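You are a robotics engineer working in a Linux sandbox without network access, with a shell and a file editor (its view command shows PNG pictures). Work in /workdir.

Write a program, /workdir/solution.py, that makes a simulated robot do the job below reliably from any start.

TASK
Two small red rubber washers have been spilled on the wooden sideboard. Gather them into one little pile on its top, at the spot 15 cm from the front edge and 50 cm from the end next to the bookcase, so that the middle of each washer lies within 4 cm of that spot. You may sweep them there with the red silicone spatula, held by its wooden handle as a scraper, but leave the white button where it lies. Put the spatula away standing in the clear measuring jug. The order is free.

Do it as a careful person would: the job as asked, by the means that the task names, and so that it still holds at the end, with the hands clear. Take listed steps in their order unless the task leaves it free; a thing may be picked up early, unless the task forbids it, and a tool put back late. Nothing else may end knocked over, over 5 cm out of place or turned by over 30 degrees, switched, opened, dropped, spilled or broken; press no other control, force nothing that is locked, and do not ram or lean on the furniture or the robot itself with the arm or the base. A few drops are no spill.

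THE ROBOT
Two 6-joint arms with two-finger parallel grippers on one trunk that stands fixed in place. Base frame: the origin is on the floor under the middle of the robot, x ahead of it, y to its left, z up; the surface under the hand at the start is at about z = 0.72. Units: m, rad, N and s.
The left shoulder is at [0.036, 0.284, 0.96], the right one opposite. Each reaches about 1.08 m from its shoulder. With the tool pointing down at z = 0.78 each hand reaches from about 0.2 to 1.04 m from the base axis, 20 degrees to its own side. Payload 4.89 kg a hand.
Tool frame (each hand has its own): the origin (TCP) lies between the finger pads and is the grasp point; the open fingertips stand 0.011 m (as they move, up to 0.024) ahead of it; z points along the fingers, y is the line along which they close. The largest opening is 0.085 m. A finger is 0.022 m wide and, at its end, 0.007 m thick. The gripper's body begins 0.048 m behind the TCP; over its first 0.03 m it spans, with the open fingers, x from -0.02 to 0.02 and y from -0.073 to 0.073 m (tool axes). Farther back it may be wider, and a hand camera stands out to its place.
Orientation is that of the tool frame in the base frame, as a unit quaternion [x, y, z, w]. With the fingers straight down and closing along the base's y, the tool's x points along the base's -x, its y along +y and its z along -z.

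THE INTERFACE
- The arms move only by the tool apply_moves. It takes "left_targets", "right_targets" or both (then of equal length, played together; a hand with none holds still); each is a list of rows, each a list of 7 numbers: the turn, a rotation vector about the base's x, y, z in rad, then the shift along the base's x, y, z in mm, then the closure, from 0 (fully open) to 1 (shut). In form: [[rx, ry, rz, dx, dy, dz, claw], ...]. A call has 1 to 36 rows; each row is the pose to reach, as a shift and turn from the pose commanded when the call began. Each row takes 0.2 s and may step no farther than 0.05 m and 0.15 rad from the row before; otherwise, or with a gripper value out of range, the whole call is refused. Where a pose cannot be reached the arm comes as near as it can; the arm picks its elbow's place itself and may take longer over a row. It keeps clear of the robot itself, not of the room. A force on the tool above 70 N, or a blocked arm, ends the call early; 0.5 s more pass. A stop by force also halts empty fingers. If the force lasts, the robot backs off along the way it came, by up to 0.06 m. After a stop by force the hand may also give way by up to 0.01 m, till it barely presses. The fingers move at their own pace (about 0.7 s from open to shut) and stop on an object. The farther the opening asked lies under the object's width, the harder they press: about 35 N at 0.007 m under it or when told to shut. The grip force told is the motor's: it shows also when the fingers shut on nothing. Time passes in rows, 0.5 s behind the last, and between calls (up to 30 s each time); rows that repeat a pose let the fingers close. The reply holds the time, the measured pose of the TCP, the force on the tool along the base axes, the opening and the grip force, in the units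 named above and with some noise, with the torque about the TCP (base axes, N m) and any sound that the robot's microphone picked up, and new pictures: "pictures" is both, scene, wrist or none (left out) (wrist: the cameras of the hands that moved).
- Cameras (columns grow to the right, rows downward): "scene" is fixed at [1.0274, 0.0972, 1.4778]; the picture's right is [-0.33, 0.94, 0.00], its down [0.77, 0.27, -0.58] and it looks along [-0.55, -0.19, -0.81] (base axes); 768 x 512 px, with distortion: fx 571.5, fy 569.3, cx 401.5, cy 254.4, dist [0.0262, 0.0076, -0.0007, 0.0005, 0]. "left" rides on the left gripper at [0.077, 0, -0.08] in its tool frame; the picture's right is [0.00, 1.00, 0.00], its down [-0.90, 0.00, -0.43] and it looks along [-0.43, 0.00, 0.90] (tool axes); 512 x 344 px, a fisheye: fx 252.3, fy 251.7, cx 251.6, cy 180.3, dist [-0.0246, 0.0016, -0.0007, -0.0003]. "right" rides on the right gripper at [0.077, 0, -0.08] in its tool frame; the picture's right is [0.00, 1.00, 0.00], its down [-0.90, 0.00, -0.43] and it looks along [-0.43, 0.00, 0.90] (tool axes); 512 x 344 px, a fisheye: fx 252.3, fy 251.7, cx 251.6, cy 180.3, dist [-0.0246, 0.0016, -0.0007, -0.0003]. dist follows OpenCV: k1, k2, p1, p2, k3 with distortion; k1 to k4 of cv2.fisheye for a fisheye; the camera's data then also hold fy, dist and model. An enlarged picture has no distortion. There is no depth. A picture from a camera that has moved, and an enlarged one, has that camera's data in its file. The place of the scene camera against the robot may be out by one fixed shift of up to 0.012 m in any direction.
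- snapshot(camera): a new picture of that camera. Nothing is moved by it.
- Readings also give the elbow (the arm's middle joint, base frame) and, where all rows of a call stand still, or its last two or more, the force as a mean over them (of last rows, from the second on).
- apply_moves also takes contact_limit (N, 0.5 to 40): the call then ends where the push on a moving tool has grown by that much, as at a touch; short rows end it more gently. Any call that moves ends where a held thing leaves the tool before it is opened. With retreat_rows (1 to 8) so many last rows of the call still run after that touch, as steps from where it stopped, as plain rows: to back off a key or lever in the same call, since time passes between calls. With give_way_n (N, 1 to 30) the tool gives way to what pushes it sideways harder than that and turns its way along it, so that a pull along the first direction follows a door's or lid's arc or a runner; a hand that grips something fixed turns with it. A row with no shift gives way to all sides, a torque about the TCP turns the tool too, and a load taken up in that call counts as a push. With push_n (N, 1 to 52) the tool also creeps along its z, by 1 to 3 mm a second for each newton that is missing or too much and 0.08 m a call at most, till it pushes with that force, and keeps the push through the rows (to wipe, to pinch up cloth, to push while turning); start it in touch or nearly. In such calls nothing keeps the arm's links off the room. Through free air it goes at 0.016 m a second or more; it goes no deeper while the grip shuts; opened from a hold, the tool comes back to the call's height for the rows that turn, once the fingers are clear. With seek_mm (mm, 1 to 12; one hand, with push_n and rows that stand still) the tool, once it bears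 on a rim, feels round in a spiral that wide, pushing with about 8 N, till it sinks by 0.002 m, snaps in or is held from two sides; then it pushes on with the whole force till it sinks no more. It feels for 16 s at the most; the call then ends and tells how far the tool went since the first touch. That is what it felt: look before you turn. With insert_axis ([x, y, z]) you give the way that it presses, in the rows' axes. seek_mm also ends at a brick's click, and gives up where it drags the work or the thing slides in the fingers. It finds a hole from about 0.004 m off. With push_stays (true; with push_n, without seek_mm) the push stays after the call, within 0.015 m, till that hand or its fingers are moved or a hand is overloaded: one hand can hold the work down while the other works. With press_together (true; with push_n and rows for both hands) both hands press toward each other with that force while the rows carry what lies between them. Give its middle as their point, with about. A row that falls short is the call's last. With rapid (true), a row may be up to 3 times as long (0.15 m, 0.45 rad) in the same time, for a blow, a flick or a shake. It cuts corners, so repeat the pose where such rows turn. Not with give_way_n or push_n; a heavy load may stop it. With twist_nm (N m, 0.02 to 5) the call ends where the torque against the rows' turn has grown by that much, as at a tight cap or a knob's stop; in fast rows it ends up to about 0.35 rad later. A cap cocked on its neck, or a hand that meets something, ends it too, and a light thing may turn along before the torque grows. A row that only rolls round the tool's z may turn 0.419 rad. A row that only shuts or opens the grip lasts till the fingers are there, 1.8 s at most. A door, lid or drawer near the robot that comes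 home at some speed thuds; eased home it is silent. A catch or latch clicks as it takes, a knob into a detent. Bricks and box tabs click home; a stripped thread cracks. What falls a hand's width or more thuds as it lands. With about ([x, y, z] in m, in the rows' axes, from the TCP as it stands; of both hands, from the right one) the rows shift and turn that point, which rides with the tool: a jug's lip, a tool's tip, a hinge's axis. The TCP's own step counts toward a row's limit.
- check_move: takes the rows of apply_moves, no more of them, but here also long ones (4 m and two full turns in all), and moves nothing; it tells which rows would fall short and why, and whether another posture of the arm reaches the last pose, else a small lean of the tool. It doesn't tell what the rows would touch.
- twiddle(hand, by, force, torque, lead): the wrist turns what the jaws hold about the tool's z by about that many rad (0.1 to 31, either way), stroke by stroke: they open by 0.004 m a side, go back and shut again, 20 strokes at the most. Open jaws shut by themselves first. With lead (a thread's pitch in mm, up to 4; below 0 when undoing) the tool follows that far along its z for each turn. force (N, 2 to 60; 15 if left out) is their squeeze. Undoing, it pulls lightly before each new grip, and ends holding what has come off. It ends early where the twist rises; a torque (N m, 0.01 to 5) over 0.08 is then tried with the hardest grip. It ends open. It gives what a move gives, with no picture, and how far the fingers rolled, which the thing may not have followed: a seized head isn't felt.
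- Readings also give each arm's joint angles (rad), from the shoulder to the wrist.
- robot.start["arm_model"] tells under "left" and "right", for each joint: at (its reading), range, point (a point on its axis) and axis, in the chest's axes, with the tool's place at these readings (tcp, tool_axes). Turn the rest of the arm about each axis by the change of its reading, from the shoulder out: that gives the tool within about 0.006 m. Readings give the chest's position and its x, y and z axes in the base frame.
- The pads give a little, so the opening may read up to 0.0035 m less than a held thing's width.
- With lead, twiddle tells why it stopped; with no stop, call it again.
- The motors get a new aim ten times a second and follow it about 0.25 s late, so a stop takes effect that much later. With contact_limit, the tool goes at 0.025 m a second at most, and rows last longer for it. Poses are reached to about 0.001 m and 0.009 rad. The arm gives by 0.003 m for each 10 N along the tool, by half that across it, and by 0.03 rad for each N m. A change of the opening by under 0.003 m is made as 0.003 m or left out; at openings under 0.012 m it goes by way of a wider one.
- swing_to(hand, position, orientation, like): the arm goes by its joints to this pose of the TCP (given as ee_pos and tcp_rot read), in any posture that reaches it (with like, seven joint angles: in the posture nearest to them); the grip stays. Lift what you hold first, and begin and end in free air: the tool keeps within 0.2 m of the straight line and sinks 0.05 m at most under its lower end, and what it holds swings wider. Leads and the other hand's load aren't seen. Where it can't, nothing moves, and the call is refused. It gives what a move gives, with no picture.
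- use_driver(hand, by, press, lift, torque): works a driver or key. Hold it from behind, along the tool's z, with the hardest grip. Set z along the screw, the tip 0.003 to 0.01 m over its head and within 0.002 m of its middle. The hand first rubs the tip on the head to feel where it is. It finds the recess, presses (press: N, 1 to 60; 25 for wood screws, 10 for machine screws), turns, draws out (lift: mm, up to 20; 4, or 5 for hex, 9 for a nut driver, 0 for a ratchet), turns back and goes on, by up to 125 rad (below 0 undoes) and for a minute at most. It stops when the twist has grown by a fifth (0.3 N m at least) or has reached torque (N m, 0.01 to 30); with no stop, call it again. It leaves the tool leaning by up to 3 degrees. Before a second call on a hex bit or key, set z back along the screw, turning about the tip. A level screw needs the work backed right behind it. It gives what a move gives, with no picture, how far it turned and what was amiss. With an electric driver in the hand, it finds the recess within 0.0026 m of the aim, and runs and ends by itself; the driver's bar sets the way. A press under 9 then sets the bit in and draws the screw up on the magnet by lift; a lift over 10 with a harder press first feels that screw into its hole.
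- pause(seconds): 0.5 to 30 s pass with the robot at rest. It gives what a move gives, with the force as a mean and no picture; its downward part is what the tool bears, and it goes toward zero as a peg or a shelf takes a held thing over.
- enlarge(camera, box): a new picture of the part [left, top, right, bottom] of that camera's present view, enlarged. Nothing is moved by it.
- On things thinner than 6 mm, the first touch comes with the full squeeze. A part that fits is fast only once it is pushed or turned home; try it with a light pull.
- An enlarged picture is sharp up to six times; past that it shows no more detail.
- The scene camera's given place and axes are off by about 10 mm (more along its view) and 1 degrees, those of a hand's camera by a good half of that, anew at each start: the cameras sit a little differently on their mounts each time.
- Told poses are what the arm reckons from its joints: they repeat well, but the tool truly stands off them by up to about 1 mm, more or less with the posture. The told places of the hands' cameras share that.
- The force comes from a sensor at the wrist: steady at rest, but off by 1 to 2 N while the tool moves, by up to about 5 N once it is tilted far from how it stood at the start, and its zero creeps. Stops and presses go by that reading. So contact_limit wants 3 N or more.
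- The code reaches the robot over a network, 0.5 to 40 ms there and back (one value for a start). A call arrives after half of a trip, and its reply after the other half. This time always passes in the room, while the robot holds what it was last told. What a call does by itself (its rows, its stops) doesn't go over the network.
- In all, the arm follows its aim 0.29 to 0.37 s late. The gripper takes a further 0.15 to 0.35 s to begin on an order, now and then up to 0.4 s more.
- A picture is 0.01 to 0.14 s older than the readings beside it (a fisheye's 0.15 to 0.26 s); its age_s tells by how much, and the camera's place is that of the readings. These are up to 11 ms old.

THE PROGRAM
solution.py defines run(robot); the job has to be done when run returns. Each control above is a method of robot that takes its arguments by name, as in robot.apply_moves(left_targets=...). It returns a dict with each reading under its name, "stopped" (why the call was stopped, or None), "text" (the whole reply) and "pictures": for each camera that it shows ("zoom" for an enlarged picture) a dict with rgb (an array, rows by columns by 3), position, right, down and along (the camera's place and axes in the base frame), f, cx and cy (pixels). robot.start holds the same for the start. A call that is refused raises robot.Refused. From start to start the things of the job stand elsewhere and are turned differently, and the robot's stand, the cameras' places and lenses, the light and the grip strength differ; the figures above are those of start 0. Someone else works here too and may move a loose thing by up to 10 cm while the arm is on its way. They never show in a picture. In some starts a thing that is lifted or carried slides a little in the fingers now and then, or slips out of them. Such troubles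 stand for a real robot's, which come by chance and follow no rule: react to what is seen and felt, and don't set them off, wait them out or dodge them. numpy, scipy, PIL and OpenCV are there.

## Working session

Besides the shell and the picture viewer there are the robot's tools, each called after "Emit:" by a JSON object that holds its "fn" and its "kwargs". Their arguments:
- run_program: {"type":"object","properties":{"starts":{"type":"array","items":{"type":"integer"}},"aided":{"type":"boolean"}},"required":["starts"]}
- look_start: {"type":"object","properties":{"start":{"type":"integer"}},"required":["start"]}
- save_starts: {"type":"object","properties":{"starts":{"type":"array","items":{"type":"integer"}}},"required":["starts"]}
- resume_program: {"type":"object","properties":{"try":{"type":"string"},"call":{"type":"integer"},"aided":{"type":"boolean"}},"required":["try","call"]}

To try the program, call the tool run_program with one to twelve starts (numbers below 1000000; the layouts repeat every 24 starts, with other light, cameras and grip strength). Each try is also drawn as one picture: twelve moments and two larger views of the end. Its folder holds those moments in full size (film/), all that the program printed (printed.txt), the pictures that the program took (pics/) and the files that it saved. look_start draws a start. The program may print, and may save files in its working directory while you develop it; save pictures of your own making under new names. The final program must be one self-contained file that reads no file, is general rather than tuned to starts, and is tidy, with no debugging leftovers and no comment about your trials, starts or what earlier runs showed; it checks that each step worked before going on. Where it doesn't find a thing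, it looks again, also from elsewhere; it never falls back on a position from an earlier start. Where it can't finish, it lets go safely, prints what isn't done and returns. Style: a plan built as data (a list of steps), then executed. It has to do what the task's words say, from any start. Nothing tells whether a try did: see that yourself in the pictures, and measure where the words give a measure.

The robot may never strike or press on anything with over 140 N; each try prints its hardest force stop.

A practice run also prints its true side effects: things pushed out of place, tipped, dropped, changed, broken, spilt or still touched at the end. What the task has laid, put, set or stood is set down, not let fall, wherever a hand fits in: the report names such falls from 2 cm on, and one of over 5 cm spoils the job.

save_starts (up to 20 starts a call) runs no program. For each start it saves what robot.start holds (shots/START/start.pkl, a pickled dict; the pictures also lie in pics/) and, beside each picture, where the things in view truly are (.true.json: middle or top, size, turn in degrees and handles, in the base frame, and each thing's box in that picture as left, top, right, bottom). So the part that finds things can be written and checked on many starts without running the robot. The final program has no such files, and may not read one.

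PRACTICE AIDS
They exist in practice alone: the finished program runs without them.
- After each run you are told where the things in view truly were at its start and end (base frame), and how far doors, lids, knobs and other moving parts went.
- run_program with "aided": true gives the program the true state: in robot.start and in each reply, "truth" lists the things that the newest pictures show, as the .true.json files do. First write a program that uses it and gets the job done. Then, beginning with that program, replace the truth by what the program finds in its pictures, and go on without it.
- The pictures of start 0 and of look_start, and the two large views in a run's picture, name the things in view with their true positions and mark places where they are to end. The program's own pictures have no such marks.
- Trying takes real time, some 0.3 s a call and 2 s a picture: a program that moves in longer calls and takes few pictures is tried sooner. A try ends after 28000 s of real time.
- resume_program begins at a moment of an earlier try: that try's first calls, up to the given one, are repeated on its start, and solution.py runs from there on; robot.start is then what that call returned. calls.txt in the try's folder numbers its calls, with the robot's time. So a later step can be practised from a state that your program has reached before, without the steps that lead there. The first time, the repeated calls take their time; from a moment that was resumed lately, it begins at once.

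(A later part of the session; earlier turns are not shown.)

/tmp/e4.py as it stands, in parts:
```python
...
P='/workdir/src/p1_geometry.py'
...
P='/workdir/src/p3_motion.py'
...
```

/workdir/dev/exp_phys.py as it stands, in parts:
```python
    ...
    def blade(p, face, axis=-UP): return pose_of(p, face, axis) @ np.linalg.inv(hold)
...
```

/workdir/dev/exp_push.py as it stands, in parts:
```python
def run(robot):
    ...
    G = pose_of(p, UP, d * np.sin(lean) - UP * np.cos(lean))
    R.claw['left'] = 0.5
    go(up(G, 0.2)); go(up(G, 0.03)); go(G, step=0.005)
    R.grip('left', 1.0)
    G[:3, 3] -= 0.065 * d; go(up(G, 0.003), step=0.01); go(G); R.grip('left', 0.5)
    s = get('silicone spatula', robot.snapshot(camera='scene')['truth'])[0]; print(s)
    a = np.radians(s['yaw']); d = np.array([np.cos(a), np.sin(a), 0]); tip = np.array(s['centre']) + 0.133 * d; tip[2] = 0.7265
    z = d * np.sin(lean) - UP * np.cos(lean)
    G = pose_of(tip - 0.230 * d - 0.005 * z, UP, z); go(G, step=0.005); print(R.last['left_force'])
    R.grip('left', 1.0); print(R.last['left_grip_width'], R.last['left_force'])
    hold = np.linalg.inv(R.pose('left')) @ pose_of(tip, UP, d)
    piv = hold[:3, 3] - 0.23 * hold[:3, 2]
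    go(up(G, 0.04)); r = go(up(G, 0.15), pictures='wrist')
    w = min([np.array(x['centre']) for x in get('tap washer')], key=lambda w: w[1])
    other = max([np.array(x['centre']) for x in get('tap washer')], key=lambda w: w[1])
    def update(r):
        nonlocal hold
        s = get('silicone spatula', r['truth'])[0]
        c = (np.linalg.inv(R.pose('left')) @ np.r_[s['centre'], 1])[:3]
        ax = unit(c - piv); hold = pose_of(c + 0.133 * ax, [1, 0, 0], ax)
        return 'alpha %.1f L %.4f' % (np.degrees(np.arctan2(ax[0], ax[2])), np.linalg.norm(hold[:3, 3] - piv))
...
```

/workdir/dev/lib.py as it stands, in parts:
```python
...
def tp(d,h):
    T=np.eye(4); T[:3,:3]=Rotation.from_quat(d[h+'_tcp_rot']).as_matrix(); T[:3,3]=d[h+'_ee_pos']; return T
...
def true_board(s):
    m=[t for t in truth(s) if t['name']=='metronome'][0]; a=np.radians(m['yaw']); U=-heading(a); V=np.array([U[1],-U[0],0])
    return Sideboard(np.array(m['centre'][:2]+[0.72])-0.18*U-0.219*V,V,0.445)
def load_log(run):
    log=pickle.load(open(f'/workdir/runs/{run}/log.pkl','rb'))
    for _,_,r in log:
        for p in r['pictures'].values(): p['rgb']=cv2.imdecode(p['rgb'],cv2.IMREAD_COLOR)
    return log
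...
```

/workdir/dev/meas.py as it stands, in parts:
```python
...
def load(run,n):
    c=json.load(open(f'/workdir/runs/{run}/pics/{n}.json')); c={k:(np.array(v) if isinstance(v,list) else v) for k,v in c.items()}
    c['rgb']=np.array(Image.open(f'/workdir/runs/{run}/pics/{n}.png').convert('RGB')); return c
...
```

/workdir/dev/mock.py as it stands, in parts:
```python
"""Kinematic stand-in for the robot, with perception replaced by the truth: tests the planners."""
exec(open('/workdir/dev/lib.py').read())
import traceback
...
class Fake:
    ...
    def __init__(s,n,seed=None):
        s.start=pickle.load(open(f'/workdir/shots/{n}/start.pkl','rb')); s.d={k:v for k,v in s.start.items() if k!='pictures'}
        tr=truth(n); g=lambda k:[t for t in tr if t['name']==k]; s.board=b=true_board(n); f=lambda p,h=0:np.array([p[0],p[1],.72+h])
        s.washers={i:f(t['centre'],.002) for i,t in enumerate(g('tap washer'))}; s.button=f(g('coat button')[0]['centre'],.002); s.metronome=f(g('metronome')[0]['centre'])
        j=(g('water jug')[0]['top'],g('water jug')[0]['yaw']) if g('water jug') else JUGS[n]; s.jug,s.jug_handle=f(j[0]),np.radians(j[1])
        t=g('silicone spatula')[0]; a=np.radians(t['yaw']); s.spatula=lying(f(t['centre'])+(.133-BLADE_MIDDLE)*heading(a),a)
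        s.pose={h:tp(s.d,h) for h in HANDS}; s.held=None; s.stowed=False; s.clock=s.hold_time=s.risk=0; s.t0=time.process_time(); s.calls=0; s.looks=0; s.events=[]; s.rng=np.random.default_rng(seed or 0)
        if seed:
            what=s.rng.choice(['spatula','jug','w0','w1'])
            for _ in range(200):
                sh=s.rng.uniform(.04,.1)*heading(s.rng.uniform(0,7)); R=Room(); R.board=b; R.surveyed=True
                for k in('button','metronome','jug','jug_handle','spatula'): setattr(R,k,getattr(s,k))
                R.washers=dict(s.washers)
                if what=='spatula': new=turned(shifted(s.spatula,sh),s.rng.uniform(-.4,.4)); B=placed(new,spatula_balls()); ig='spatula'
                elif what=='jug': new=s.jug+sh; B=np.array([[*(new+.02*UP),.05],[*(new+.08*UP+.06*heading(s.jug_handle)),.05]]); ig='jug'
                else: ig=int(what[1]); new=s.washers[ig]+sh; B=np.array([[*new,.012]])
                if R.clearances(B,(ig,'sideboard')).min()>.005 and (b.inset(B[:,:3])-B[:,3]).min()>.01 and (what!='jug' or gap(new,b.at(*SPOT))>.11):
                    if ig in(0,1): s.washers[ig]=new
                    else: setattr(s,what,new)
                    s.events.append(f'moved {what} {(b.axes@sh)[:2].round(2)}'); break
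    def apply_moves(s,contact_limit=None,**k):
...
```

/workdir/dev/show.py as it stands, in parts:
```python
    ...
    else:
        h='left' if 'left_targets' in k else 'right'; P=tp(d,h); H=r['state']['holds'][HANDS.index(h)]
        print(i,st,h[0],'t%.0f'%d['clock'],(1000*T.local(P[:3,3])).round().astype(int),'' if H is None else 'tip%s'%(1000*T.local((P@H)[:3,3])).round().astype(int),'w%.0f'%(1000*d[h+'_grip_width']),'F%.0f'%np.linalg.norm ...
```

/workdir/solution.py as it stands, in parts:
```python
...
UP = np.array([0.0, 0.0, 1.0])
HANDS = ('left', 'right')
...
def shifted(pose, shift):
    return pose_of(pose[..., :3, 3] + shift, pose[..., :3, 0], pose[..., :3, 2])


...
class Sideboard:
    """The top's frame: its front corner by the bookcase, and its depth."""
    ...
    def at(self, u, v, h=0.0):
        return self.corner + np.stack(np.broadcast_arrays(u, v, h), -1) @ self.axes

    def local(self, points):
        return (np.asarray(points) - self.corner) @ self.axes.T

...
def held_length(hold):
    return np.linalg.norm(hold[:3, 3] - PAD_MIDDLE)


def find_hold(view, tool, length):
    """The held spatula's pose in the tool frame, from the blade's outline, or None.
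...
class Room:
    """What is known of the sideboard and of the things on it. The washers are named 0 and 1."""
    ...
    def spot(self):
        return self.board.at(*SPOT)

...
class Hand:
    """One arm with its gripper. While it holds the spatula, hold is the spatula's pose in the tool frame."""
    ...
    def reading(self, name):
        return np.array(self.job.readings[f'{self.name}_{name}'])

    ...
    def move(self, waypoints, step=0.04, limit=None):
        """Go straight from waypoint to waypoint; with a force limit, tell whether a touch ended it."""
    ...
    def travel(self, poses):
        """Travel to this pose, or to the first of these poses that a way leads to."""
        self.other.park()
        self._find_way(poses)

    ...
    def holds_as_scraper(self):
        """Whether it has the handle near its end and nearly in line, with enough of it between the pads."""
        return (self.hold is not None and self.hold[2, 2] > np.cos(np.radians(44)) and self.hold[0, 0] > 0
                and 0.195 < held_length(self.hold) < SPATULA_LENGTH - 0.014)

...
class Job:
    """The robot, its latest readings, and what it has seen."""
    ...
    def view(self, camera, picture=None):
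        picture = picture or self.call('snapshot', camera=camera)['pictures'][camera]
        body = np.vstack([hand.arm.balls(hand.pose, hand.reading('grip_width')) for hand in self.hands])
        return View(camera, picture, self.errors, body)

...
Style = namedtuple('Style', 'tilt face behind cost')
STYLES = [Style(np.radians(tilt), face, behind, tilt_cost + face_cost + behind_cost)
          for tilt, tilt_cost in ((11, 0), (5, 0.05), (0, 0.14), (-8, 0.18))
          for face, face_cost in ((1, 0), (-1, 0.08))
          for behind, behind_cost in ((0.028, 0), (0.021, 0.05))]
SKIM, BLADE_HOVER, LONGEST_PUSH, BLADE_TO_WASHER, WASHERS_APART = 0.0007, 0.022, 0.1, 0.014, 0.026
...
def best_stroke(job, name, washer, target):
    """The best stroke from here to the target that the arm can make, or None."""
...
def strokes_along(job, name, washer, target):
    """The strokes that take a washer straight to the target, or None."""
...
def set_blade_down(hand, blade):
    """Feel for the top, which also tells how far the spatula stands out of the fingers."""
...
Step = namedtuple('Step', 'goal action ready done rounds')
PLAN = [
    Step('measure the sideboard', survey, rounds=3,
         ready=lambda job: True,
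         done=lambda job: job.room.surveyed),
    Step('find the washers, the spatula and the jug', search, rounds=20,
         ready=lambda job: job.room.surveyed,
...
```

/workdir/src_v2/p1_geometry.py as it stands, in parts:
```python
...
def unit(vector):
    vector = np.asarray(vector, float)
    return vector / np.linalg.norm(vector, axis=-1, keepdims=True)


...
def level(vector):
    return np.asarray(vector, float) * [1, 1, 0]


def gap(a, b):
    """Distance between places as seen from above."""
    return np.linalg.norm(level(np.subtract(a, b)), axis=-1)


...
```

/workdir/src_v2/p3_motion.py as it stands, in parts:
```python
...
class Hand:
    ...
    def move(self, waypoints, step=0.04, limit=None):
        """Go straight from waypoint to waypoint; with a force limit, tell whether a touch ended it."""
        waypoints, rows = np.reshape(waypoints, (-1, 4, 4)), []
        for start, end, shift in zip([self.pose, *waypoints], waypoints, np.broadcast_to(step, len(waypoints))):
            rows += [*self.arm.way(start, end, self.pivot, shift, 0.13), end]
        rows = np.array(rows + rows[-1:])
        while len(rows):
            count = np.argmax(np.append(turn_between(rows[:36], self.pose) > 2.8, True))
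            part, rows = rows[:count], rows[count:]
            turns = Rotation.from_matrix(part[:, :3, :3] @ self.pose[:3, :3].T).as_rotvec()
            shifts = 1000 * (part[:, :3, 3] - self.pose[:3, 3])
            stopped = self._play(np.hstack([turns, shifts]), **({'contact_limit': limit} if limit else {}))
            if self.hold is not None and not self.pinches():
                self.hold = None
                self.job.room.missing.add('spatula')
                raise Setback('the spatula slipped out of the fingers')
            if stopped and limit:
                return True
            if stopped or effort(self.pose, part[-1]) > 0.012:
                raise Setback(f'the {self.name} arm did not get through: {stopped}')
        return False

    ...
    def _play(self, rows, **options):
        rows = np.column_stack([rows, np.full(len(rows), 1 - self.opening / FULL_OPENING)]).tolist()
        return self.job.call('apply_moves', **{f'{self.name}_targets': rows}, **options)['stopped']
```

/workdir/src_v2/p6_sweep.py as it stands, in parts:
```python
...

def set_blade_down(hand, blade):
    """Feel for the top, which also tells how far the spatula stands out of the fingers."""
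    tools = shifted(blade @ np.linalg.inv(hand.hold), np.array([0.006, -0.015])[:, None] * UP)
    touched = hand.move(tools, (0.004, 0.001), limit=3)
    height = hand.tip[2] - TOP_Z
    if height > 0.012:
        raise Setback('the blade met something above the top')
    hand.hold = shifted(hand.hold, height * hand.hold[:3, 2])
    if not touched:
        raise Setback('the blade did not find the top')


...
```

```bash
cd /workdir && cat > dev/pushes.py <<'EOF'
"""pushes.py RUNS: one line per push"""
exec(open('/workdir/dev/lib.py').read())
np.set_printoptions(legacy='1.25',suppress=True,linewidth=200)
for run in sys.argv[1:]:
    log=pickle.load(open(f'/workdir/runs/{run}/log.pkl','rb')); T=true_board(int(run.split('start')[1])); d={}; W=None; out=[]
    def wash(i):
        for j in range(i,min(i+3,len(log))):
            w=[np.array(t['centre']) for t in log[j][2].get('truth') or [] if t['name']=='tap washer']
            if len(w)==2: return w
        return []
    for i,(n,k,r) in enumerate(log):
        prev=dict(d); d.update(r)
        w=[np.array(t['centre']) for t in r.get('truth') or [] if t['name']=='tap washer']
        if n=='apply_moves' and k.get('contact_limit')==4:
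            H=r['state']['holds'][0]; A=tp(prev,'left')@H; B=tp(d,'left')@H; way=unit(level(np.array(k['left_targets'][-1][3:6])))
            first='set_blade_down' in log[i-1][2]['stack']
            w0=min(W,key=lambda w:gap(w,A[:3,3]+.02*way)); ws=wash(i+1); w1=min(ws,key=lambda w:gap(w,B[:3,3]+.014*way)) if ws else w0*np.nan
            f=lambda w,P:'%3.0f/%3.0f'%(1000*(w-P[:3,3])@way,1000*np.cross(way,w-P[:3,3])[2])
            print(run[9:],i,'F' if first else ' ','tilt%3.0f'%np.degrees(np.arcsin(A[:3,2]@way)),'fb'[int(A[:3,0]@way<0)],'len%3.0f'%(1000*gap(A[:3,3],B[:3,3])),'before',f(w0,A),'after',f(w1,B),'F',np.round(np.subtract(d['left_force'],prev['left_force']),1),'dz %.1f'%(1000*(B[2,3]-A[2,3])),(r['stopped'] or '')[28:75])
        if len(w)==2: W=w
EOF
python dev/pushes.py $(cd runs; ls -d 012_* 013_*) | cut -c1-150; sed -n 43,46p runs/013_start27/calls.txt | cut -c1-400
```

```text
0 46 F tilt 11 f len 93 before  28/  2 after  10/  6 F [-0.3  0.  -1. ] dz 0.7 
0 54 F tilt 11 f len 82 before  28/ -2 after  14/ -3 F [ 0.  -0.6 -1.2] dz 0.4 
0 57   tilt 10 f len 75 before  18/ -4 after  18/ -7 F [ 0.1  0.  -0.6] dz -0.1 
10 45 F tilt 11 f len 56 before  29/  0 after  14/ -2 F [-0.1  0.6 -1.6] dz 0.4 
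10 54 F tilt 11 f len 68 before  29/ -2 after  18/ -7 F [ 0.2  0.2 -1.1] dz 0.7 
10 57   tilt 11 f len 55 before  17/ -9 after  32/  8 F [-0.5  0.1 -0.5] dz -0.1 
13 45 F tilt 11 f len102 before  28/ -1 after  16/ -6 F [ 0.2  0.3 -0.5] dz 0.0 
13 53 F tilt 11 f len110 before  27/ -3 after  15/ -6 F [ 0.5 -0.5 -0.8] dz 0.2 
13 56   tilt 10 f len102 before  18/ -7 after  15/-17 F [-0.8  0.1 -0.1] dz 0.1 
13 64 F tilt 11 f len 83 before  21/  1 after  23/ -2 F [ 0.1 -0.1 -1. ] dz 0.3 
13 67   tilt 11 f len 82 before  23/ -2 after  14/ -6 F [ 0.6  0.6 -0.1] dz 0.3 
13 70   tilt 11 f len 75 before  15/ -8 after  13/-15 F [0.2 0.4 0.1] dz 0.2 
25 46 F tilt 11 f len103 before  28/ -1 after  14/ -8 F [-0.4 -0.6 -1.3] dz 0.8 
25 54 F tilt 11 f len109 before  27/  1 after  21/ -2 F [-0.2 -0.4 -1.4] dz 0.2 
25 57   tilt 11 f len102 before  21/ -3 after  19/-10 F [-0.7 -0.2  0.4] dz -0.0 
26 45 F tilt 11 f len112 before  26/  2 after  15/ 11 F [ 0.   0.1 -0.9] dz 0.2 
26 48   tilt 11 f len 99 before  15/ 13 after  -6/ 33 F [0.8 0.8 2.5] dz 1.1 
26 56 F tilt 11 f len 49 before  27/ -1 after  14/  0 F [ 0.5  0.3 -0.6] dz 0.9 
26 65 F tilt 11 f len114 before  28/ -0 after  15/ 11 F [-0.5  0.3 -0.5] dz 0.6 
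26 68   tilt 10 f len100 before  15/ 13 after  38/ -2 F [0.6 0.1 0. ] dz 0.8 ): the force on the tool changed by as much as 
26 76 F tilt 11 f len 41 before  27/ -0 after  15/  0 F [ 0.   0.1 -1.3] dz 0.6 
27 44 F tilt 11 f len 27 before  27/ -1 after  16/ -0 F [ 0.  -0.1 -1.5] dz 0.9 ): the force on the tool passed its limit at 70
27 52 F tilt 11 f len 97 before  28/  0 after  22/  4 F [-0.1 -0.2  0. ] dz 0.3 
27 60 F tilt  5 f len111 before  27/  0 after  16/ -4 F [-0.2 -0.2 -0.6] dz 0.9 
27 68 F tilt 11 f len 96 before  27/  2 after  20/ -2 F [-0.3  0.5 -0.7] dz 0.4 
27 71   tilt 11 f len 89 before  22/ -2 after  14/ -7 F [-0.3 -0.5  0.1] dz 0.1 
27 74   tilt 10 f len 83 before  16/ -8 after  24/-16 F [ 0.2  0.5 -0.3] dz 0.0 
27 77   tilt 10 f len 80 before  21/-18 after   2/-32 F [-1.  -0.7  1.1] dz 0.7 
28 46 F tilt 11 f len 18 before  29/  2 after   8/  2 F [ 0.5  0.  -0.7] dz 1.3 : the force on the tool passed its limit at 70 
28 56 F tilt 11 b len 93 before  27/  1 after  17/ -2 F [-0.1  0.5 -0.8] dz 0.9 
28 69 F tilt 11 b len 91 before  30/  0 after  14/ -4 F [ 0.1  0.2 -1.3] dz 0.5 
28 82 F tilt 11 f len 81 before  28/ -2 after  16/ -7 F [ 0.   0.3 -0.6] dz 0.8 
28 85   tilt 10 f len 72 before  19/ -9 after  12/-25 F [-0.3  0.  -0.2] dz -0.3 
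29 44 F tilt 11 f len 72 before  26/ -1 after  14/ -1 F [-0.6 -0.2 -1.6] dz 1.0 
29 47   tilt 11 f len 61 before  17/ -2 after  17/ -1 F [-0.1  0.1  0.2] dz -0.3 
29 55 F tilt 11 f len112 before  28/  2 after  13/ 11 F [ 0.2  0.  -1.3] dz 0.2 
29 58   tilt 10 f len 99 before  14/ 13 after  -0/ 32 F [-2.1 -1.1  3.3] dz 1.4 
29 66 F tilt 11 f len110 before  27/  2 after  13/  9 F [-0.4 -0.4 -1.2] dz 0.5 
29 69   tilt 11 f len100 before  14/ 10 after  10/ 26 F [ 0.1 -0.3  0.2] dz -0.1 
30 44 F tilt 11 f len 84 before  30/  1 after  16/ -3 F [-0.2 -0.1 -1.4] dz 0.6 
30 52 F tilt 11 f len 73 before  31/ -0 after  21/ -4 F [-0.4 -0.6 -1.4] dz 1.0 
30 55   tilt 12 f len 53 before  17/ -4 after  16/ -8 F [ 0.6 -0.1  0.3] dz -0.6 
31 47 F tilt 11 b len 72 before  29/  2 after  19/  6 F [-0.4  0.  -0.9] dz 0.7 
31 55 F tilt 11 f len 68 before  29/  1 after  20/  5 F [-0.4 -0.3 -1.1] dz 0.5 
31 58   tilt 11 f len 55 before  20/  7 after  16/ 16 F [-0.5 -0.4  2.4] dz 0.9 
32 47 F tilt 11 f len109 before  28/ -1 after  14/ -5 F [-0.5  0.1 -1.8] dz 0.6 
32 56 F tilt 11 f len 77 before  28/ -1 after   2/ -2 F [ 0.1 -0.7 -1.9] dz 0.5 ): the held thing left the tool; the commanded 
32 87 F tilt 11 b len 59 before  26/ -1 after  17/  1 F [-0.3  0.7 -0.2] dz 0.4 
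33 47 F tilt 11 b len 81 before  28/  1 after  26/  4 F [-0.3 -0.5 -0.8] dz 0.9 
33 55 F tilt 11 f len 27 before  28/ -1 after  17/ -2 F [-0.5 -0.1 -1.7] dz 0.5 
33 63 F tilt 11 f len 88 before  26/  4 after  15/  2 F [ 0.  -0.3 -0.8] dz 0.6 
33 66   tilt 10 f len 82 before  19/  0 after  11/ -6 F [-0.1 -0.5  0.9] dz 0.1 
35 50 F tilt 11 f len 91 before  29/  3 after  13/  4 F [ 0.1  0.3 -0.9] dz 0.6 
35 59 F tilt 11 f len102 before  25/ -1 after  14/ -4 F [ 1.1  0.5 -1.9] dz 0.7 
36 44 F tilt 11 f len 93 before  30/  0 after  17/  2 F [-0.1  0.  -1.2] dz 0.2 
36 53 F tilt 11 f len 84 before  26/  2 after  22/  5 F [ 0.3  0.3 -1.1] dz 1.3 
36 56   tilt 11 f len 72 before  22/  6 after  13/ 14 F [ 0.  -0.2  0.2] dz -1.0 
38 43 F tilt 11 f len 81 before  27/  1 after nan/nan F [-0.2  0.2 -1.4] dz 0.4 
38 46   tilt 10 f len 74 before -52/ -0 after  21/  8 F [-0.2 -0.4  0.2] dz 0.5 
38 55 F tilt 11 f len 91 before  27/ -0 after  17/  1 F [-0.3 -0.2 -0.9] dz 0.3 
38 58   tilt 11 f len 79 before  17/  1 after  29/  2 F [0.4 0.  0. ] dz 0.5 
38 61   tilt 11 f len 77 before  29/  2 after  23/  7 F [-0.6  0.5  0.4] dz -0.2 
43 88.3 s apply_moves
44 90.7 s apply_moves
45 90.7 s snapshot
46 90.7 s snapshot
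```

```bash
cd /workdir && ls runs/013_start27 && python - <<'EOF'
import pickle,numpy as np
np.set_printoptions(legacy='1.25',suppress=True,precision=4,linewidth=200)
for run,i in(('013_start27',44),('013_start28',46)):
    log=pickle.load(open(f'runs/{run}/log.pkl','rb'))
    for j in (i-1,i):
        r=log[j][2]; print({k:(np.round(v,4).tolist() if not isinstance(v,(str,type(None))) else v) for k,v in r.items() if k.startswith('left_') and 'joint' not in k and 'elbow' not in k or k in('clock','stopped','sound','heard')})
    print(np.round(log[i][1]['left_targets'],2)[:11,3:6].tolist()); print([k for k in r if not k.startswith(('left','right'))])
EOF
grep -l "passed its limit" -r runs/*/printed.txt | head
```

```text
calls.txt
film
film.png
log.pkl
pics
printed.txt
solution.py
{'stopped': "stopped in row 14 (left hand): the force on the tool changed by as much as was asked; the commanded pose now lies on the row's line, as far along as the tool got", 'clock': 88.3, 'left_ee_pos': [0.5616, -0.1962, 0.945], 'left_tcp_rot': [0.974, 0.179, -0.135, 0.023], 'left_force': [-0.6, 0.8, 1.1], 'left_wrist_torque': [-0.13, -0.04, 0.06], 'left_grip_width': 0.0176, 'left_grip_force': 42.1}
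{'stopped': 'stopped in row 10 (left hand): the force on the tool passed its limit at 70 N (the readings are from after the stop); the commanded pose is now the measured one', 'clock': 90.7, 'left_ee_pos': [0.5869, -0.1859, 0.946], 'left_tcp_rot': [0.974, 0.179, -0.136, 0.023], 'left_force': [-0.6, 0.7, -0.4], 'left_wrist_torque': [-0.12, -0.08, 0.05], 'left_grip_width': 0.0176, 'left_grip_force': 41.8}
[[0.0, 0.0, 0.7], [0.0, 0.0, 0.7], [4.5, 1.79, 0.7], [9.01, 3.58, 0.7], [13.51, 5.38, 0.7], [18.01, 7.17, 0.7], [22.52, 8.96, 0.7], [27.02, 10.75, 0.7], [31.52, 12.54, 0.7], [36.03, 14.34, 0.7], [40.53, 16.13, 0.7]]
['stopped', 'clock', 'chest position', 'chest axes', 'stops so far', 'stopped in row 10 (left hand)', 'truth', 'pictures', 'state', 'stack']
{'stopped': "stopped in row 15 (left hand): the force on the tool changed by as much as was asked; the commanded pose now lies on the row's line, as far along as the tool got", 'clock': 101.1, 'left_ee_pos': [0.4949, -0.2351, 0.9431], 'left_tcp_rot': [0.974, 0.18, -0.136, 0.028], 'left_force': [-0.8, -1.2, 0.3], 'left_wrist_torque': [0.16, -0.08, -0.05], 'left_grip_width': 0.0177, 'left_grip_force': 38.7}
{'stopped': 'stopped in row 8 (left hand): the force on the tool passed its limit at 70 N (the readings are from after the stop); the commanded pose is now the measured one', 'clock': 103.1, 'left_ee_pos': [0.5114, -0.2279, 0.9445], 'left_tcp_rot': [0.974, 0.181, -0.137, 0.027], 'left_force': [-0.3, -1.2, -0.4], 'left_wrist_torque': [0.19, 0.0, -0.08], 'left_grip_width': 0.0177, 'left_grip_force': 38.3}
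[[0.0, 0.0, 0.7], [0.0, 0.0, 0.7], [4.61, 1.76, 0.7], [9.21, 3.52, 0.7], [13.82, 5.28, 0.7], [18.43, 7.04, 0.7], [23.03, 8.8, 0.7], [27.64, 10.56, 0.7], [32.25, 12.32, 0.7], [36.85, 14.08, 0.7], [41.46, 15.84, 0.7]]
['stopped', 'clock', 'chest position', 'chest axes', 'stops so far', 'stopped in row 8 (left hand)', 'truth', 'pictures', 'state', 'stack']
```

```bash
cd /workdir && python - <<'EOF'
import pickle
log=pickle.load(open('runs/013_start27/log.pkl','rb'))
rows=log[44][1]['left_targets']
open('solution.py','w').write(f'''
ROWS={rows!r}
def run(robot):
    r=robot.apply_moves(left_targets=ROWS,contact_limit=4)
    print(r['text'][:900])
''')
EOF
```

```text
(no output)
```

Emit:
{"fn": "resume_program", "kwargs": {"try": "013_start27", "call": 43}}

```text
start 27: the program ran to its end; ended at 94 s after 1 calls; force stops 0; side effects: bowl scraper is still touched; picture: runs/014_start27/film.png
truly, at the start (base frame, m): tap washer middle [0.364, -0.415, 0.722], turned -102.0 degrees; teak sideboard top top [0.971, 0.019, 0.72], turned -135.0 degrees; tap washer middle [0.626, -0.173, 0.722], turned -67.0 degrees; silicone spatula middle [0.737, -0.072, 0.726], turned 133.0 degrees; water jug top [1.051, 0.141, 0.724], turned -151.0 degrees; metronome rod middle [0.486, -0.373, 0.855], turned to 0.0 degrees (shut -32.0, open 32.0); metronome middle [0.53, -0.417, 0.825], turned -135.0 degrees; coat button middle [0.667, -0.393, 0.722], turned 45.0 degrees; metronome catch middle [0.481, -0.368, 0.782], slid to 0.0 (shut 0.0, open 0.04); top teak sideboard drawer middle [0.551, -0.306, 0.597], slid to 0.0 (shut 0.0, open 0.338)
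truly, at the end (base frame, m): tap washer middle [0.364, -0.415, 0.722], turned -102.0 degrees; teak sideboard top top [0.971, 0.019, 0.72], turned -135.0 degrees; tap washer middle [0.766, -0.117, 0.722], turned -32.0 degrees; silicone spatula middle [0.676, -0.151, 0.852], turned 22.0 degrees; water jug top [1.051, 0.141, 0.724], turned -151.0 degrees; metronome rod middle [0.486, -0.373, 0.855], turned to 0.0 degrees (shut -32.0, open 32.0); metronome catch middle [0.481, -0.368, 0.782], slid to 0.0 (shut 0.0, open 0.04); coat button middle [0.667, -0.393, 0.722], turned 45.0 degrees; metronome middle [0.53, -0.417, 0.825], turned -135.0 degrees; top teak sideboard drawer middle [0.551, -0.306, 0.597], slid to 0.0 (shut 0.0, open 0.338); metronome key middle [0.476, -0.471, 0.75], turned to 0.0 degrees (shut 0.0, open 360.0); book middle [0.338, -0.687, 1.216], turned -135.0 degrees
truly, parts that move: metronome rod turns from -32 (shut) to 32 (open) degrees: 0 at the start, 0 to 0 on the way, 0 at the end; metronome catch slides from 0 (shut) to 40 (open) mm: 0 at the start, 0 to 0 on the way, 0 at the end; top teak sideboard drawer slides from 0 (shut) to 338 (open) mm: 0 at the start, 0 to 0 on the way, 0 at the end; record player tone arm turns from 0 (shut) to 44 (open) degrees: 0 at the start, 0 to 0 on the way, 0 at the end; right teak sideboard door turns from 0 (shut) to 108 (open) degrees: 0 at the start, 0 to 0 on the way, 0 at the end; middle teak sideboard drawer slides from 0 (shut) to 338 (open) mm: 0 at the start, 0 to 0 on the way, 0 at the end; metronome key turns from 0 (shut) to 360 (open) degrees: 0 at the start, 0 to 0 on the way, 0 at the end
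clock: 94.3
left_ee_pos: [0.6649, -0.1553, 0.9458]
left_tcp_rot: [0.975, 0.178, -0.135, 0.023]
left_force: [-0.2, 0.4, 0.0]
left_mean force: [-0.63, 0.25, 0.42]
left_wrist_torque: [-0.08, -0.05, 0.01]
left_grip_width: 0.0176
left_grip_force: 41.6
left_joint angles: [0.538, 1.035, 0.0, 0.485, 1.346, 1.36, -2.262]
left_elbow: [0.3701, 0.227, 1.177]
right_ee_pos: [0.4099, -0.286, 1.3802]
right_tcp_rot: [0.0, 1.0, 0.0, 0.0]
right_force: [-0.5, -0.2, -1.2]
right_mean force: [-0.79, 0.08, -1.22]
right_wrist_torque: [0.01, -0.06, -0.01]
right_grip_width: 0.0852
right_grip_force: 0.0
right_joint angles: [0.0, -0.14, 0.0, 1.047, 0.908, 1.571, 0.0]
right_elbow: [0.0009, -0.413, 1.3809]
left joints allow a turn about the tool's z of: [0.698, -5.236]
chest position: [-0.0001, -0.0, 0.9602]
chest axes: [[1.0, 0.0, 0.0], [0.0, 1.0, 0.0], [0.0, 0.0, 1.0]]
```

```bash
cd /workdir && cat > dev/resume_head.py <<'EOF'
def resumed_job(robot, blob):
    import pickle, base64
    start, state = pickle.loads(base64.b64decode(blob))
    job = Job.__new__(Job)
    job.robot, job.readings, job.room = robot, dict(start), Room()
    job.left, job.right = job.hands = [Hand(name, job) for name in HANDS]
    job.readings.update(state['readings']); job.readings.update({k: v for k, v in robot.start.items() if k != 'pictures'})
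    job.errors, job.rounds, job.stalls, job.first_views = state['errors'], Counter(), Counter(), []
    for k in vars(job.room):
        if k != 'board': setattr(job.room, k, state[k])
    b = state['board']; job.room.board = Sideboard(b['corner'], b['backward'], b['depth'])
    for h, H in zip(job.hands, state['holds']):
        h.hold = H; h.opening = 0 if H is not None else round(float(h.reading('grip_width')), 3)
    return job
EOF
cat > dev/mk_resume.py <<'EOF'
"""mk_resume.py RUN CALL BODY.py [rec]: solution.py = sources + resumed_job + BLOB + body"""
import sys,pickle,base64,glob
run,call,body=sys.argv[1],int(sys.argv[2]),sys.argv[3]
log=pickle.load(open(f'/workdir/runs/{run}/log.pkl','rb')); s=log[0][2]; d={}
for _,_,r in log[:call+1]: d.update({k:v for k,v in r.items() if k.startswith(('left_','right_'))})
start={k:v for k,v in s.items() if k.startswith(('left_','right_','chest','arm_model'))}
start['pictures']={c:{k:v for k,v in p.items() if k!='rgb'} for c,p in s['pictures'].items()}
state=dict(log[min(call+1,len(log)-1)][2]['state'],readings=d)
src=''.join(open(f).read() for f in sorted(glob.glob('/workdir/src/p*.py')))
open('/workdir/solution.py','w').write(src+'\n'+open('/workdir/dev/resume_head.py').read()+'\nBLOB=%r\n'%base64.b64encode(pickle.dumps((start,state)))+open(body).read()+(open('/workdir/dev/rec.py').read() if sys.argv[4:] else ''))
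EOF
cat > dev/exp_push2.py <<'EOF'
import pickle
SETTINGS=[(11,.7,25),(20,.7,25),(11,.3,25),(28,.7,25),(11,1.2,25),(11,.7,10),(4,.5,25),(20,1.3,25)]
def run(robot):
    job=resumed_job(robot,BLOB); hand,room=job.left,job.room; b=room.board; rec=[]
    name=max(room.washers,key=lambda n:b.local(room.washers[n])[0])
    def see(guess):
        for cam in('left','scene'):
            r=job.call('snapshot',camera=cam)
            if cam=='left':
                H=find_hold(job.view('left',r['pictures']['left']),hand.pose,held_length(hand.hold)); hand.hold=hand.hold if H is None else H
            w=[np.array(t['centre']) for t in r['truth'] if t['name']=='tap washer' and b.local(t['centre'])[0]>.15]
            if w: room.washers[name]=w[0]; return True
        room.washers[name]=guess; return False
    try:
      for lap in range(2):
        for tilt,clear,speed in SETTINGS:
          for end in(.74,.36):
            target=b.at(end,.13,.002); left=6; down=False
            while left and gap(room.washers[name],target)>.05:
                w=room.washers[name]
                if not down:
                    way=unit(level(target-w)); STYLES[:]=[Style(np.radians(tilt),f,.028,.1*(f<0)) for f in(1,-1)]+[Style(np.radians(11),f,.028,5) for f in(1,-1)]
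                    st=strokes_along(job,name,w,target)
                    if not st: print('no stroke'); break
                    st=best_stroke(job,name,w,target) or st[0]
                    hand.travel(shifted(st.blade@np.linalg.inv(hand.hold),BLADE_HOVER*UP)); see(w); set_blade_down(hand,st.blade); lift=clear/1000*UP; down=True
                off=level(w-hand.tip); side=off-(off@way)*way; back=min(off@way-.018,0)*way
                a0=np.arctan2(hand.hold[0,2],hand.hold[2,2]); f0=hand.reading('force')
                hand.move(shifted(hand.pose,np.array([lift+back,lift+back+side,lift+side+(off@way+.04)*way])),speed/5000,limit=4); lift=0*UP
                stop=job.readings['stopped'] or ''; f=hand.reading('force')-f0
                ok=see(hand.tip+.014*way); off=level(room.washers[name]-hand.tip); left-=1
                rec.append(dict(tilt=round(np.degrees(st.style.tilt)),clear=clear,speed=speed,face=st.style.face,ok=ok,gap=1000*off@way,side=1000*np.cross(way,off)[2],stop=stop,f=f,piv=np.degrees(np.arctan2(hand.hold[0,2],hand.hold[2,2])-a0)))
                if stop or not ok or not .008<off@way<.05 or abs(rec[-1]['side'])>25 or not left or gap(room.washers[name],target)<=.05:
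                    hand.move(shifted(hand.pose,np.array([0.002,BLADE_HOVER])[:,None]*UP-0.008*way),0.012); down=False
                    if not ok: see(room.washers[name])
                pickle.dump(rec,open('rec.pkl','wb'))
    except Setback as e: print('setback',e,len(rec))
EOF
python dev/mk_resume.py 013_start27 40 dev/exp_push2.py && python -c "exec(open('solution.py').read())"
```

```text
(no output)
```

Emit:
{"fn": "resume_program", "kwargs": {"try": "013_start27", "call": 40, "aided": true}}

```text
start 27: the program ran to its end; ended at 359 s after 124 calls; force stops 0; side effects: bowl scraper is still touched; picture: runs/015_start27/film.png
truly, at the start (base frame, m): tap washer middle [0.364, -0.415, 0.722], turned -102.0 degrees; teak sideboard top top [0.971, 0.019, 0.72], turned -135.0 degrees; tap washer middle [0.626, -0.173, 0.722], turned -67.0 degrees; silicone spatula middle [0.737, -0.072, 0.726], turned 133.0 degrees; water jug top [1.051, 0.141, 0.724], turned -151.0 degrees; metronome rod middle [0.486, -0.373, 0.855], turned to 0.0 degrees (shut -32.0, open 32.0); metronome middle [0.53, -0.417, 0.825], turned -135.0 degrees; coat button middle [0.667, -0.393, 0.722], turned 45.0 degrees; metronome catch middle [0.481, -0.368, 0.782], slid to 0.0 (shut 0.0, open 0.04); top teak sideboard drawer middle [0.551, -0.306, 0.597], slid to 0.0 (shut 0.0, open 0.338)
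truly, at the end (base frame, m): tap washer middle [0.364, -0.415, 0.722], turned -102.0 degrees; teak sideboard top top [0.971, 0.019, 0.72], turned -135.0 degrees; tap washer middle [0.823, -0.009, 0.722], turned -69.0 degrees; silicone spatula middle [0.777, -0.059, 0.868], turned 49.0 degrees; water jug top [1.051, 0.141, 0.724], turned -151.0 degrees; measuring jug middle [1.038, 0.134, 0.792], turned -151.0 degrees; metronome rod middle [0.486, -0.373, 0.855], turned to 0.0 degrees (shut -32.0, open 32.0); metronome catch middle [0.481, -0.368, 0.782], slid to 0.0 (shut 0.0, open 0.04); metronome middle [0.53, -0.417, 0.825], turned -135.0 degrees; book middle [0.338, -0.687, 1.216], turned -135.0 degrees
truly, parts that move: metronome rod turns from -32 (shut) to 32 (open) degrees: 0 at the start, 0 to 0 on the way, 0 at the end; metronome catch slides from 0 (shut) to 40 (open) mm: 0 at the start, 0 to 0 on the way, 0 at the end; top teak sideboard drawer slides from 0 (shut) to 338 (open) mm: 0 at the start, 0 to 0 on the way, 0 at the end; record player tone arm turns from 0 (shut) to 44 (open) degrees: 0 at the start, 0 to 0 on the way, 0 at the end; right teak sideboard door turns from 0 (shut) to 108 (open) degrees: 0 at the start, 0 to 0 on the way, 0 at the end; middle teak sideboard drawer slides from 0 (shut) to 338 (open) mm: 0 at the start, 0 to 0 on the way, 0 at the end
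no stroke
no stroke
no stroke
no stroke
no stroke
no stroke
no stroke
no stroke
no stroke
no stroke
no stroke
no stroke
no stroke
```

```bash
cd /workdir && cat > dev/recs.py <<'EOF'
import pickle,sys,numpy as np,collections
G=collections.defaultdict(list)
for run in sys.argv[1:]:
    for r in pickle.load(open(f'/workdir/runs/{run}/rec.pkl','rb')): G[r['tilt'],r['clear'],r['speed'],int(r['face'])].append(r)
for k,v in sorted(G.items()):
    print(k,len(v),'gap',[round(r['gap']) if r['ok'] else '?' for r in v],'side %.1f'%np.mean([abs(r['side']) for r in v]),'piv %.2f'%np.mean([abs(r['piv']) for r in v]),'stops',[r['stop'][50:75] for r in v if r['stop']])
EOF
python dev/recs.py 015_start27
cat > /tmp/d3.py <<'EOF'
exec(open('/workdir/solution.py').read())
class R: start={}
job=resumed_job(R,BLOB); b=job.room.board; job.room.washers.pop(min(job.room.washers,key=lambda n:b.local(job.room.washers[n])[0])); name=list(job.room.washers)[0]
for tilt in (4,11,20,28):
  for f in(1,-1):
    STYLES[:]=[Style(np.radians(tilt),f,.028,0)]
    for d in (1,-1):
        print(tilt,f,d,''.join('01'[best_stroke(job,name,b.at(u,.12,.002),b.at(u+.05*d,.12,.002)) is not None] for u in np.arange(.3,.86,.05)),end=' | ')
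  print()
EOF
python /tmp/d3.py
```

```text
(4, 0.5, 25, 1) 11 gap [17, 21, 18, 16, 24, 16, 19, 18, 29, 17, 15] side 2.5 piv 0.53 stops []
(11, 0.7, 25, -1) 5 gap [27, 16, 37, 17, 17] side 1.5 piv 0.18 stops ['ol changed by as much as ']
(11, 0.7, 25, 1) 6 gap [16, 17, 15, 19, 16, 19] side 2.0 piv 0.36 stops []
(20, 0.7, 25, 1) 6 gap [16, 27, 16, 15, 31, 17] side 2.1 piv 0.39 stops []
(20, 1.3, 25, 1) 11 gap [32, 20, 17, 29, 16, 20, 19, 19, 19, 17, 16] side 2.2 piv 0.41 stops ['ol changed by as much as ', 'ol changed by as much as ', 'ol changed by as much as ']
4 1 1 111111100000 | 4 1 -1 111111111100 | 4 -1 1 111111111100 | 4 -1 -1 111111000000 | 
11 1 1 111111110000 | 11 1 -1 111111111100 | 11 -1 1 011111111100 | 11 -1 -1 111110000000 | 
20 1 1 011111111100 | 20 1 -1 111111110000 | 20 -1 1 000011111100 | 20 -1 -1 111100000000 | 
28 1 1 011111111100 | 28 1 -1 111111100000 | 28 -1 1 000011111100 | 28 -1 -1 111000000000 | 
```

```bash
cd /workdir && cat > dev/exp_push3.py <<'EOF'
import pickle
SETTINGS=[(11,.7,25,4),(11,.7,25,None),(11,.7,75,None),(11,.2,25,4),(-6,.3,25,4),(11,.7,8,4)]
def experiment(job):
    hand,room=job.left,job.room; b=room.board; rec=[]; keep=list(STYLES)
    name=min(room.washers,key=lambda n:gap(room.washers[n],room.spot))
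    def see(guess):
        for cam in('left','scene'):
            r=job.call('snapshot',camera=cam)
            if cam=='left':
                H=find_hold(job.view('left',r['pictures']['left']),hand.pose,held_length(hand.hold)); hand.hold=hand.hold if H is None else H
            w=[np.array(t['centre']) for t in r['truth'] if t['name']=='tap washer' and gap(t['centre'],room.washers[1-name])>.01]
            if w: room.washers[name]=min(w,key=lambda x:gap(x,guess)); return True
        room.washers[name]=guess; return False
    rng=np.random.default_rng(int(1e4*abs(room.spot[0]))); order=np.concatenate([rng.permutation(len(SETTINGS)) for _ in range(2)])
    try:
        for index in order:
            tilt,clear,speed,limit=SETTINGS[index]; left=4; down=False
            STYLES[:]=[Style(np.radians(tilt),f,.028,.1*(f<0)) for f in(1,-1)]
            ends=sorted([b.at(u,v,.002) for u in(.36,.66) for v in(.16,.2)],key=lambda t:-gap(t,room.washers[name]))
            ends=[t for t in ends if gap(t,room.washers[name])>.09 and strokes_along(job,name,room.washers[name],t)]
            if not ends: continue
            target=ends[0]
            while left and gap(room.washers[name],target)>.04:
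                w=room.washers[name]
                if not down:
                    way=unit(level(target-w)); st=strokes_along(job,name,w,target)
                    if not st: break
                    st=best_stroke(job,name,w,target) or st[0]
                    hand.travel(shifted(st.blade@np.linalg.inv(hand.hold),BLADE_HOVER*UP)); see(w); set_blade_down(hand,st.blade); lift=clear/1000*UP; down=True
                off=level(w-hand.tip); side=off-(off@way)*way; back=min(off@way-.018,0)*way
                a0=np.arctan2(hand.hold[0,2],hand.hold[2,2]); f0=hand.reading('force')
                try: hand.move(shifted(hand.pose,np.array([lift+back,lift+back+side,lift+side+(off@way+.035)*way])),speed/5000,limit=limit)
                except Setback:
                    if hand.hold is None: raise
                lift=0*UP; stop=job.readings['stopped'] or ''; f=hand.reading('force')-f0
                ok=see(hand.tip+.014*way); off=level(room.washers[name]-hand.tip); left-=1
                rec.append(dict(tilt=tilt,clear=clear,speed=(speed,limit or 0),face=1,ok=ok,gap=1000*off@way,side=1000*np.cross(way,off)[2],stop=stop,f=f,piv=np.degrees(np.arctan2(hand.hold[0,2],hand.hold[2,2])-a0)))
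                if stop or not ok or not .008<off@way<.05 or abs(rec[-1]['side'])>25 or not left or gap(room.washers[name],target)<=.04:
                    hand.move(shifted(hand.pose,np.array([0.002,BLADE_HOVER])[:,None]*UP-0.008*way),0.012); down=False
                    if not ok: see(room.washers[name])
    finally:
        STYLES[:]=keep; pickle.dump(rec,open('rec.pkl','wb'))
PLAN.insert(3,Step('experiment',experiment,rounds=1,ready=lambda job:job.left.holds_as_scraper(),done=lambda job:False))
EOF
cat src/p*.py dev/exp_push3.py dev/rec.py > solution.py && python -c "exec(open('solution.py').read())"
```

```text
(no output)
```

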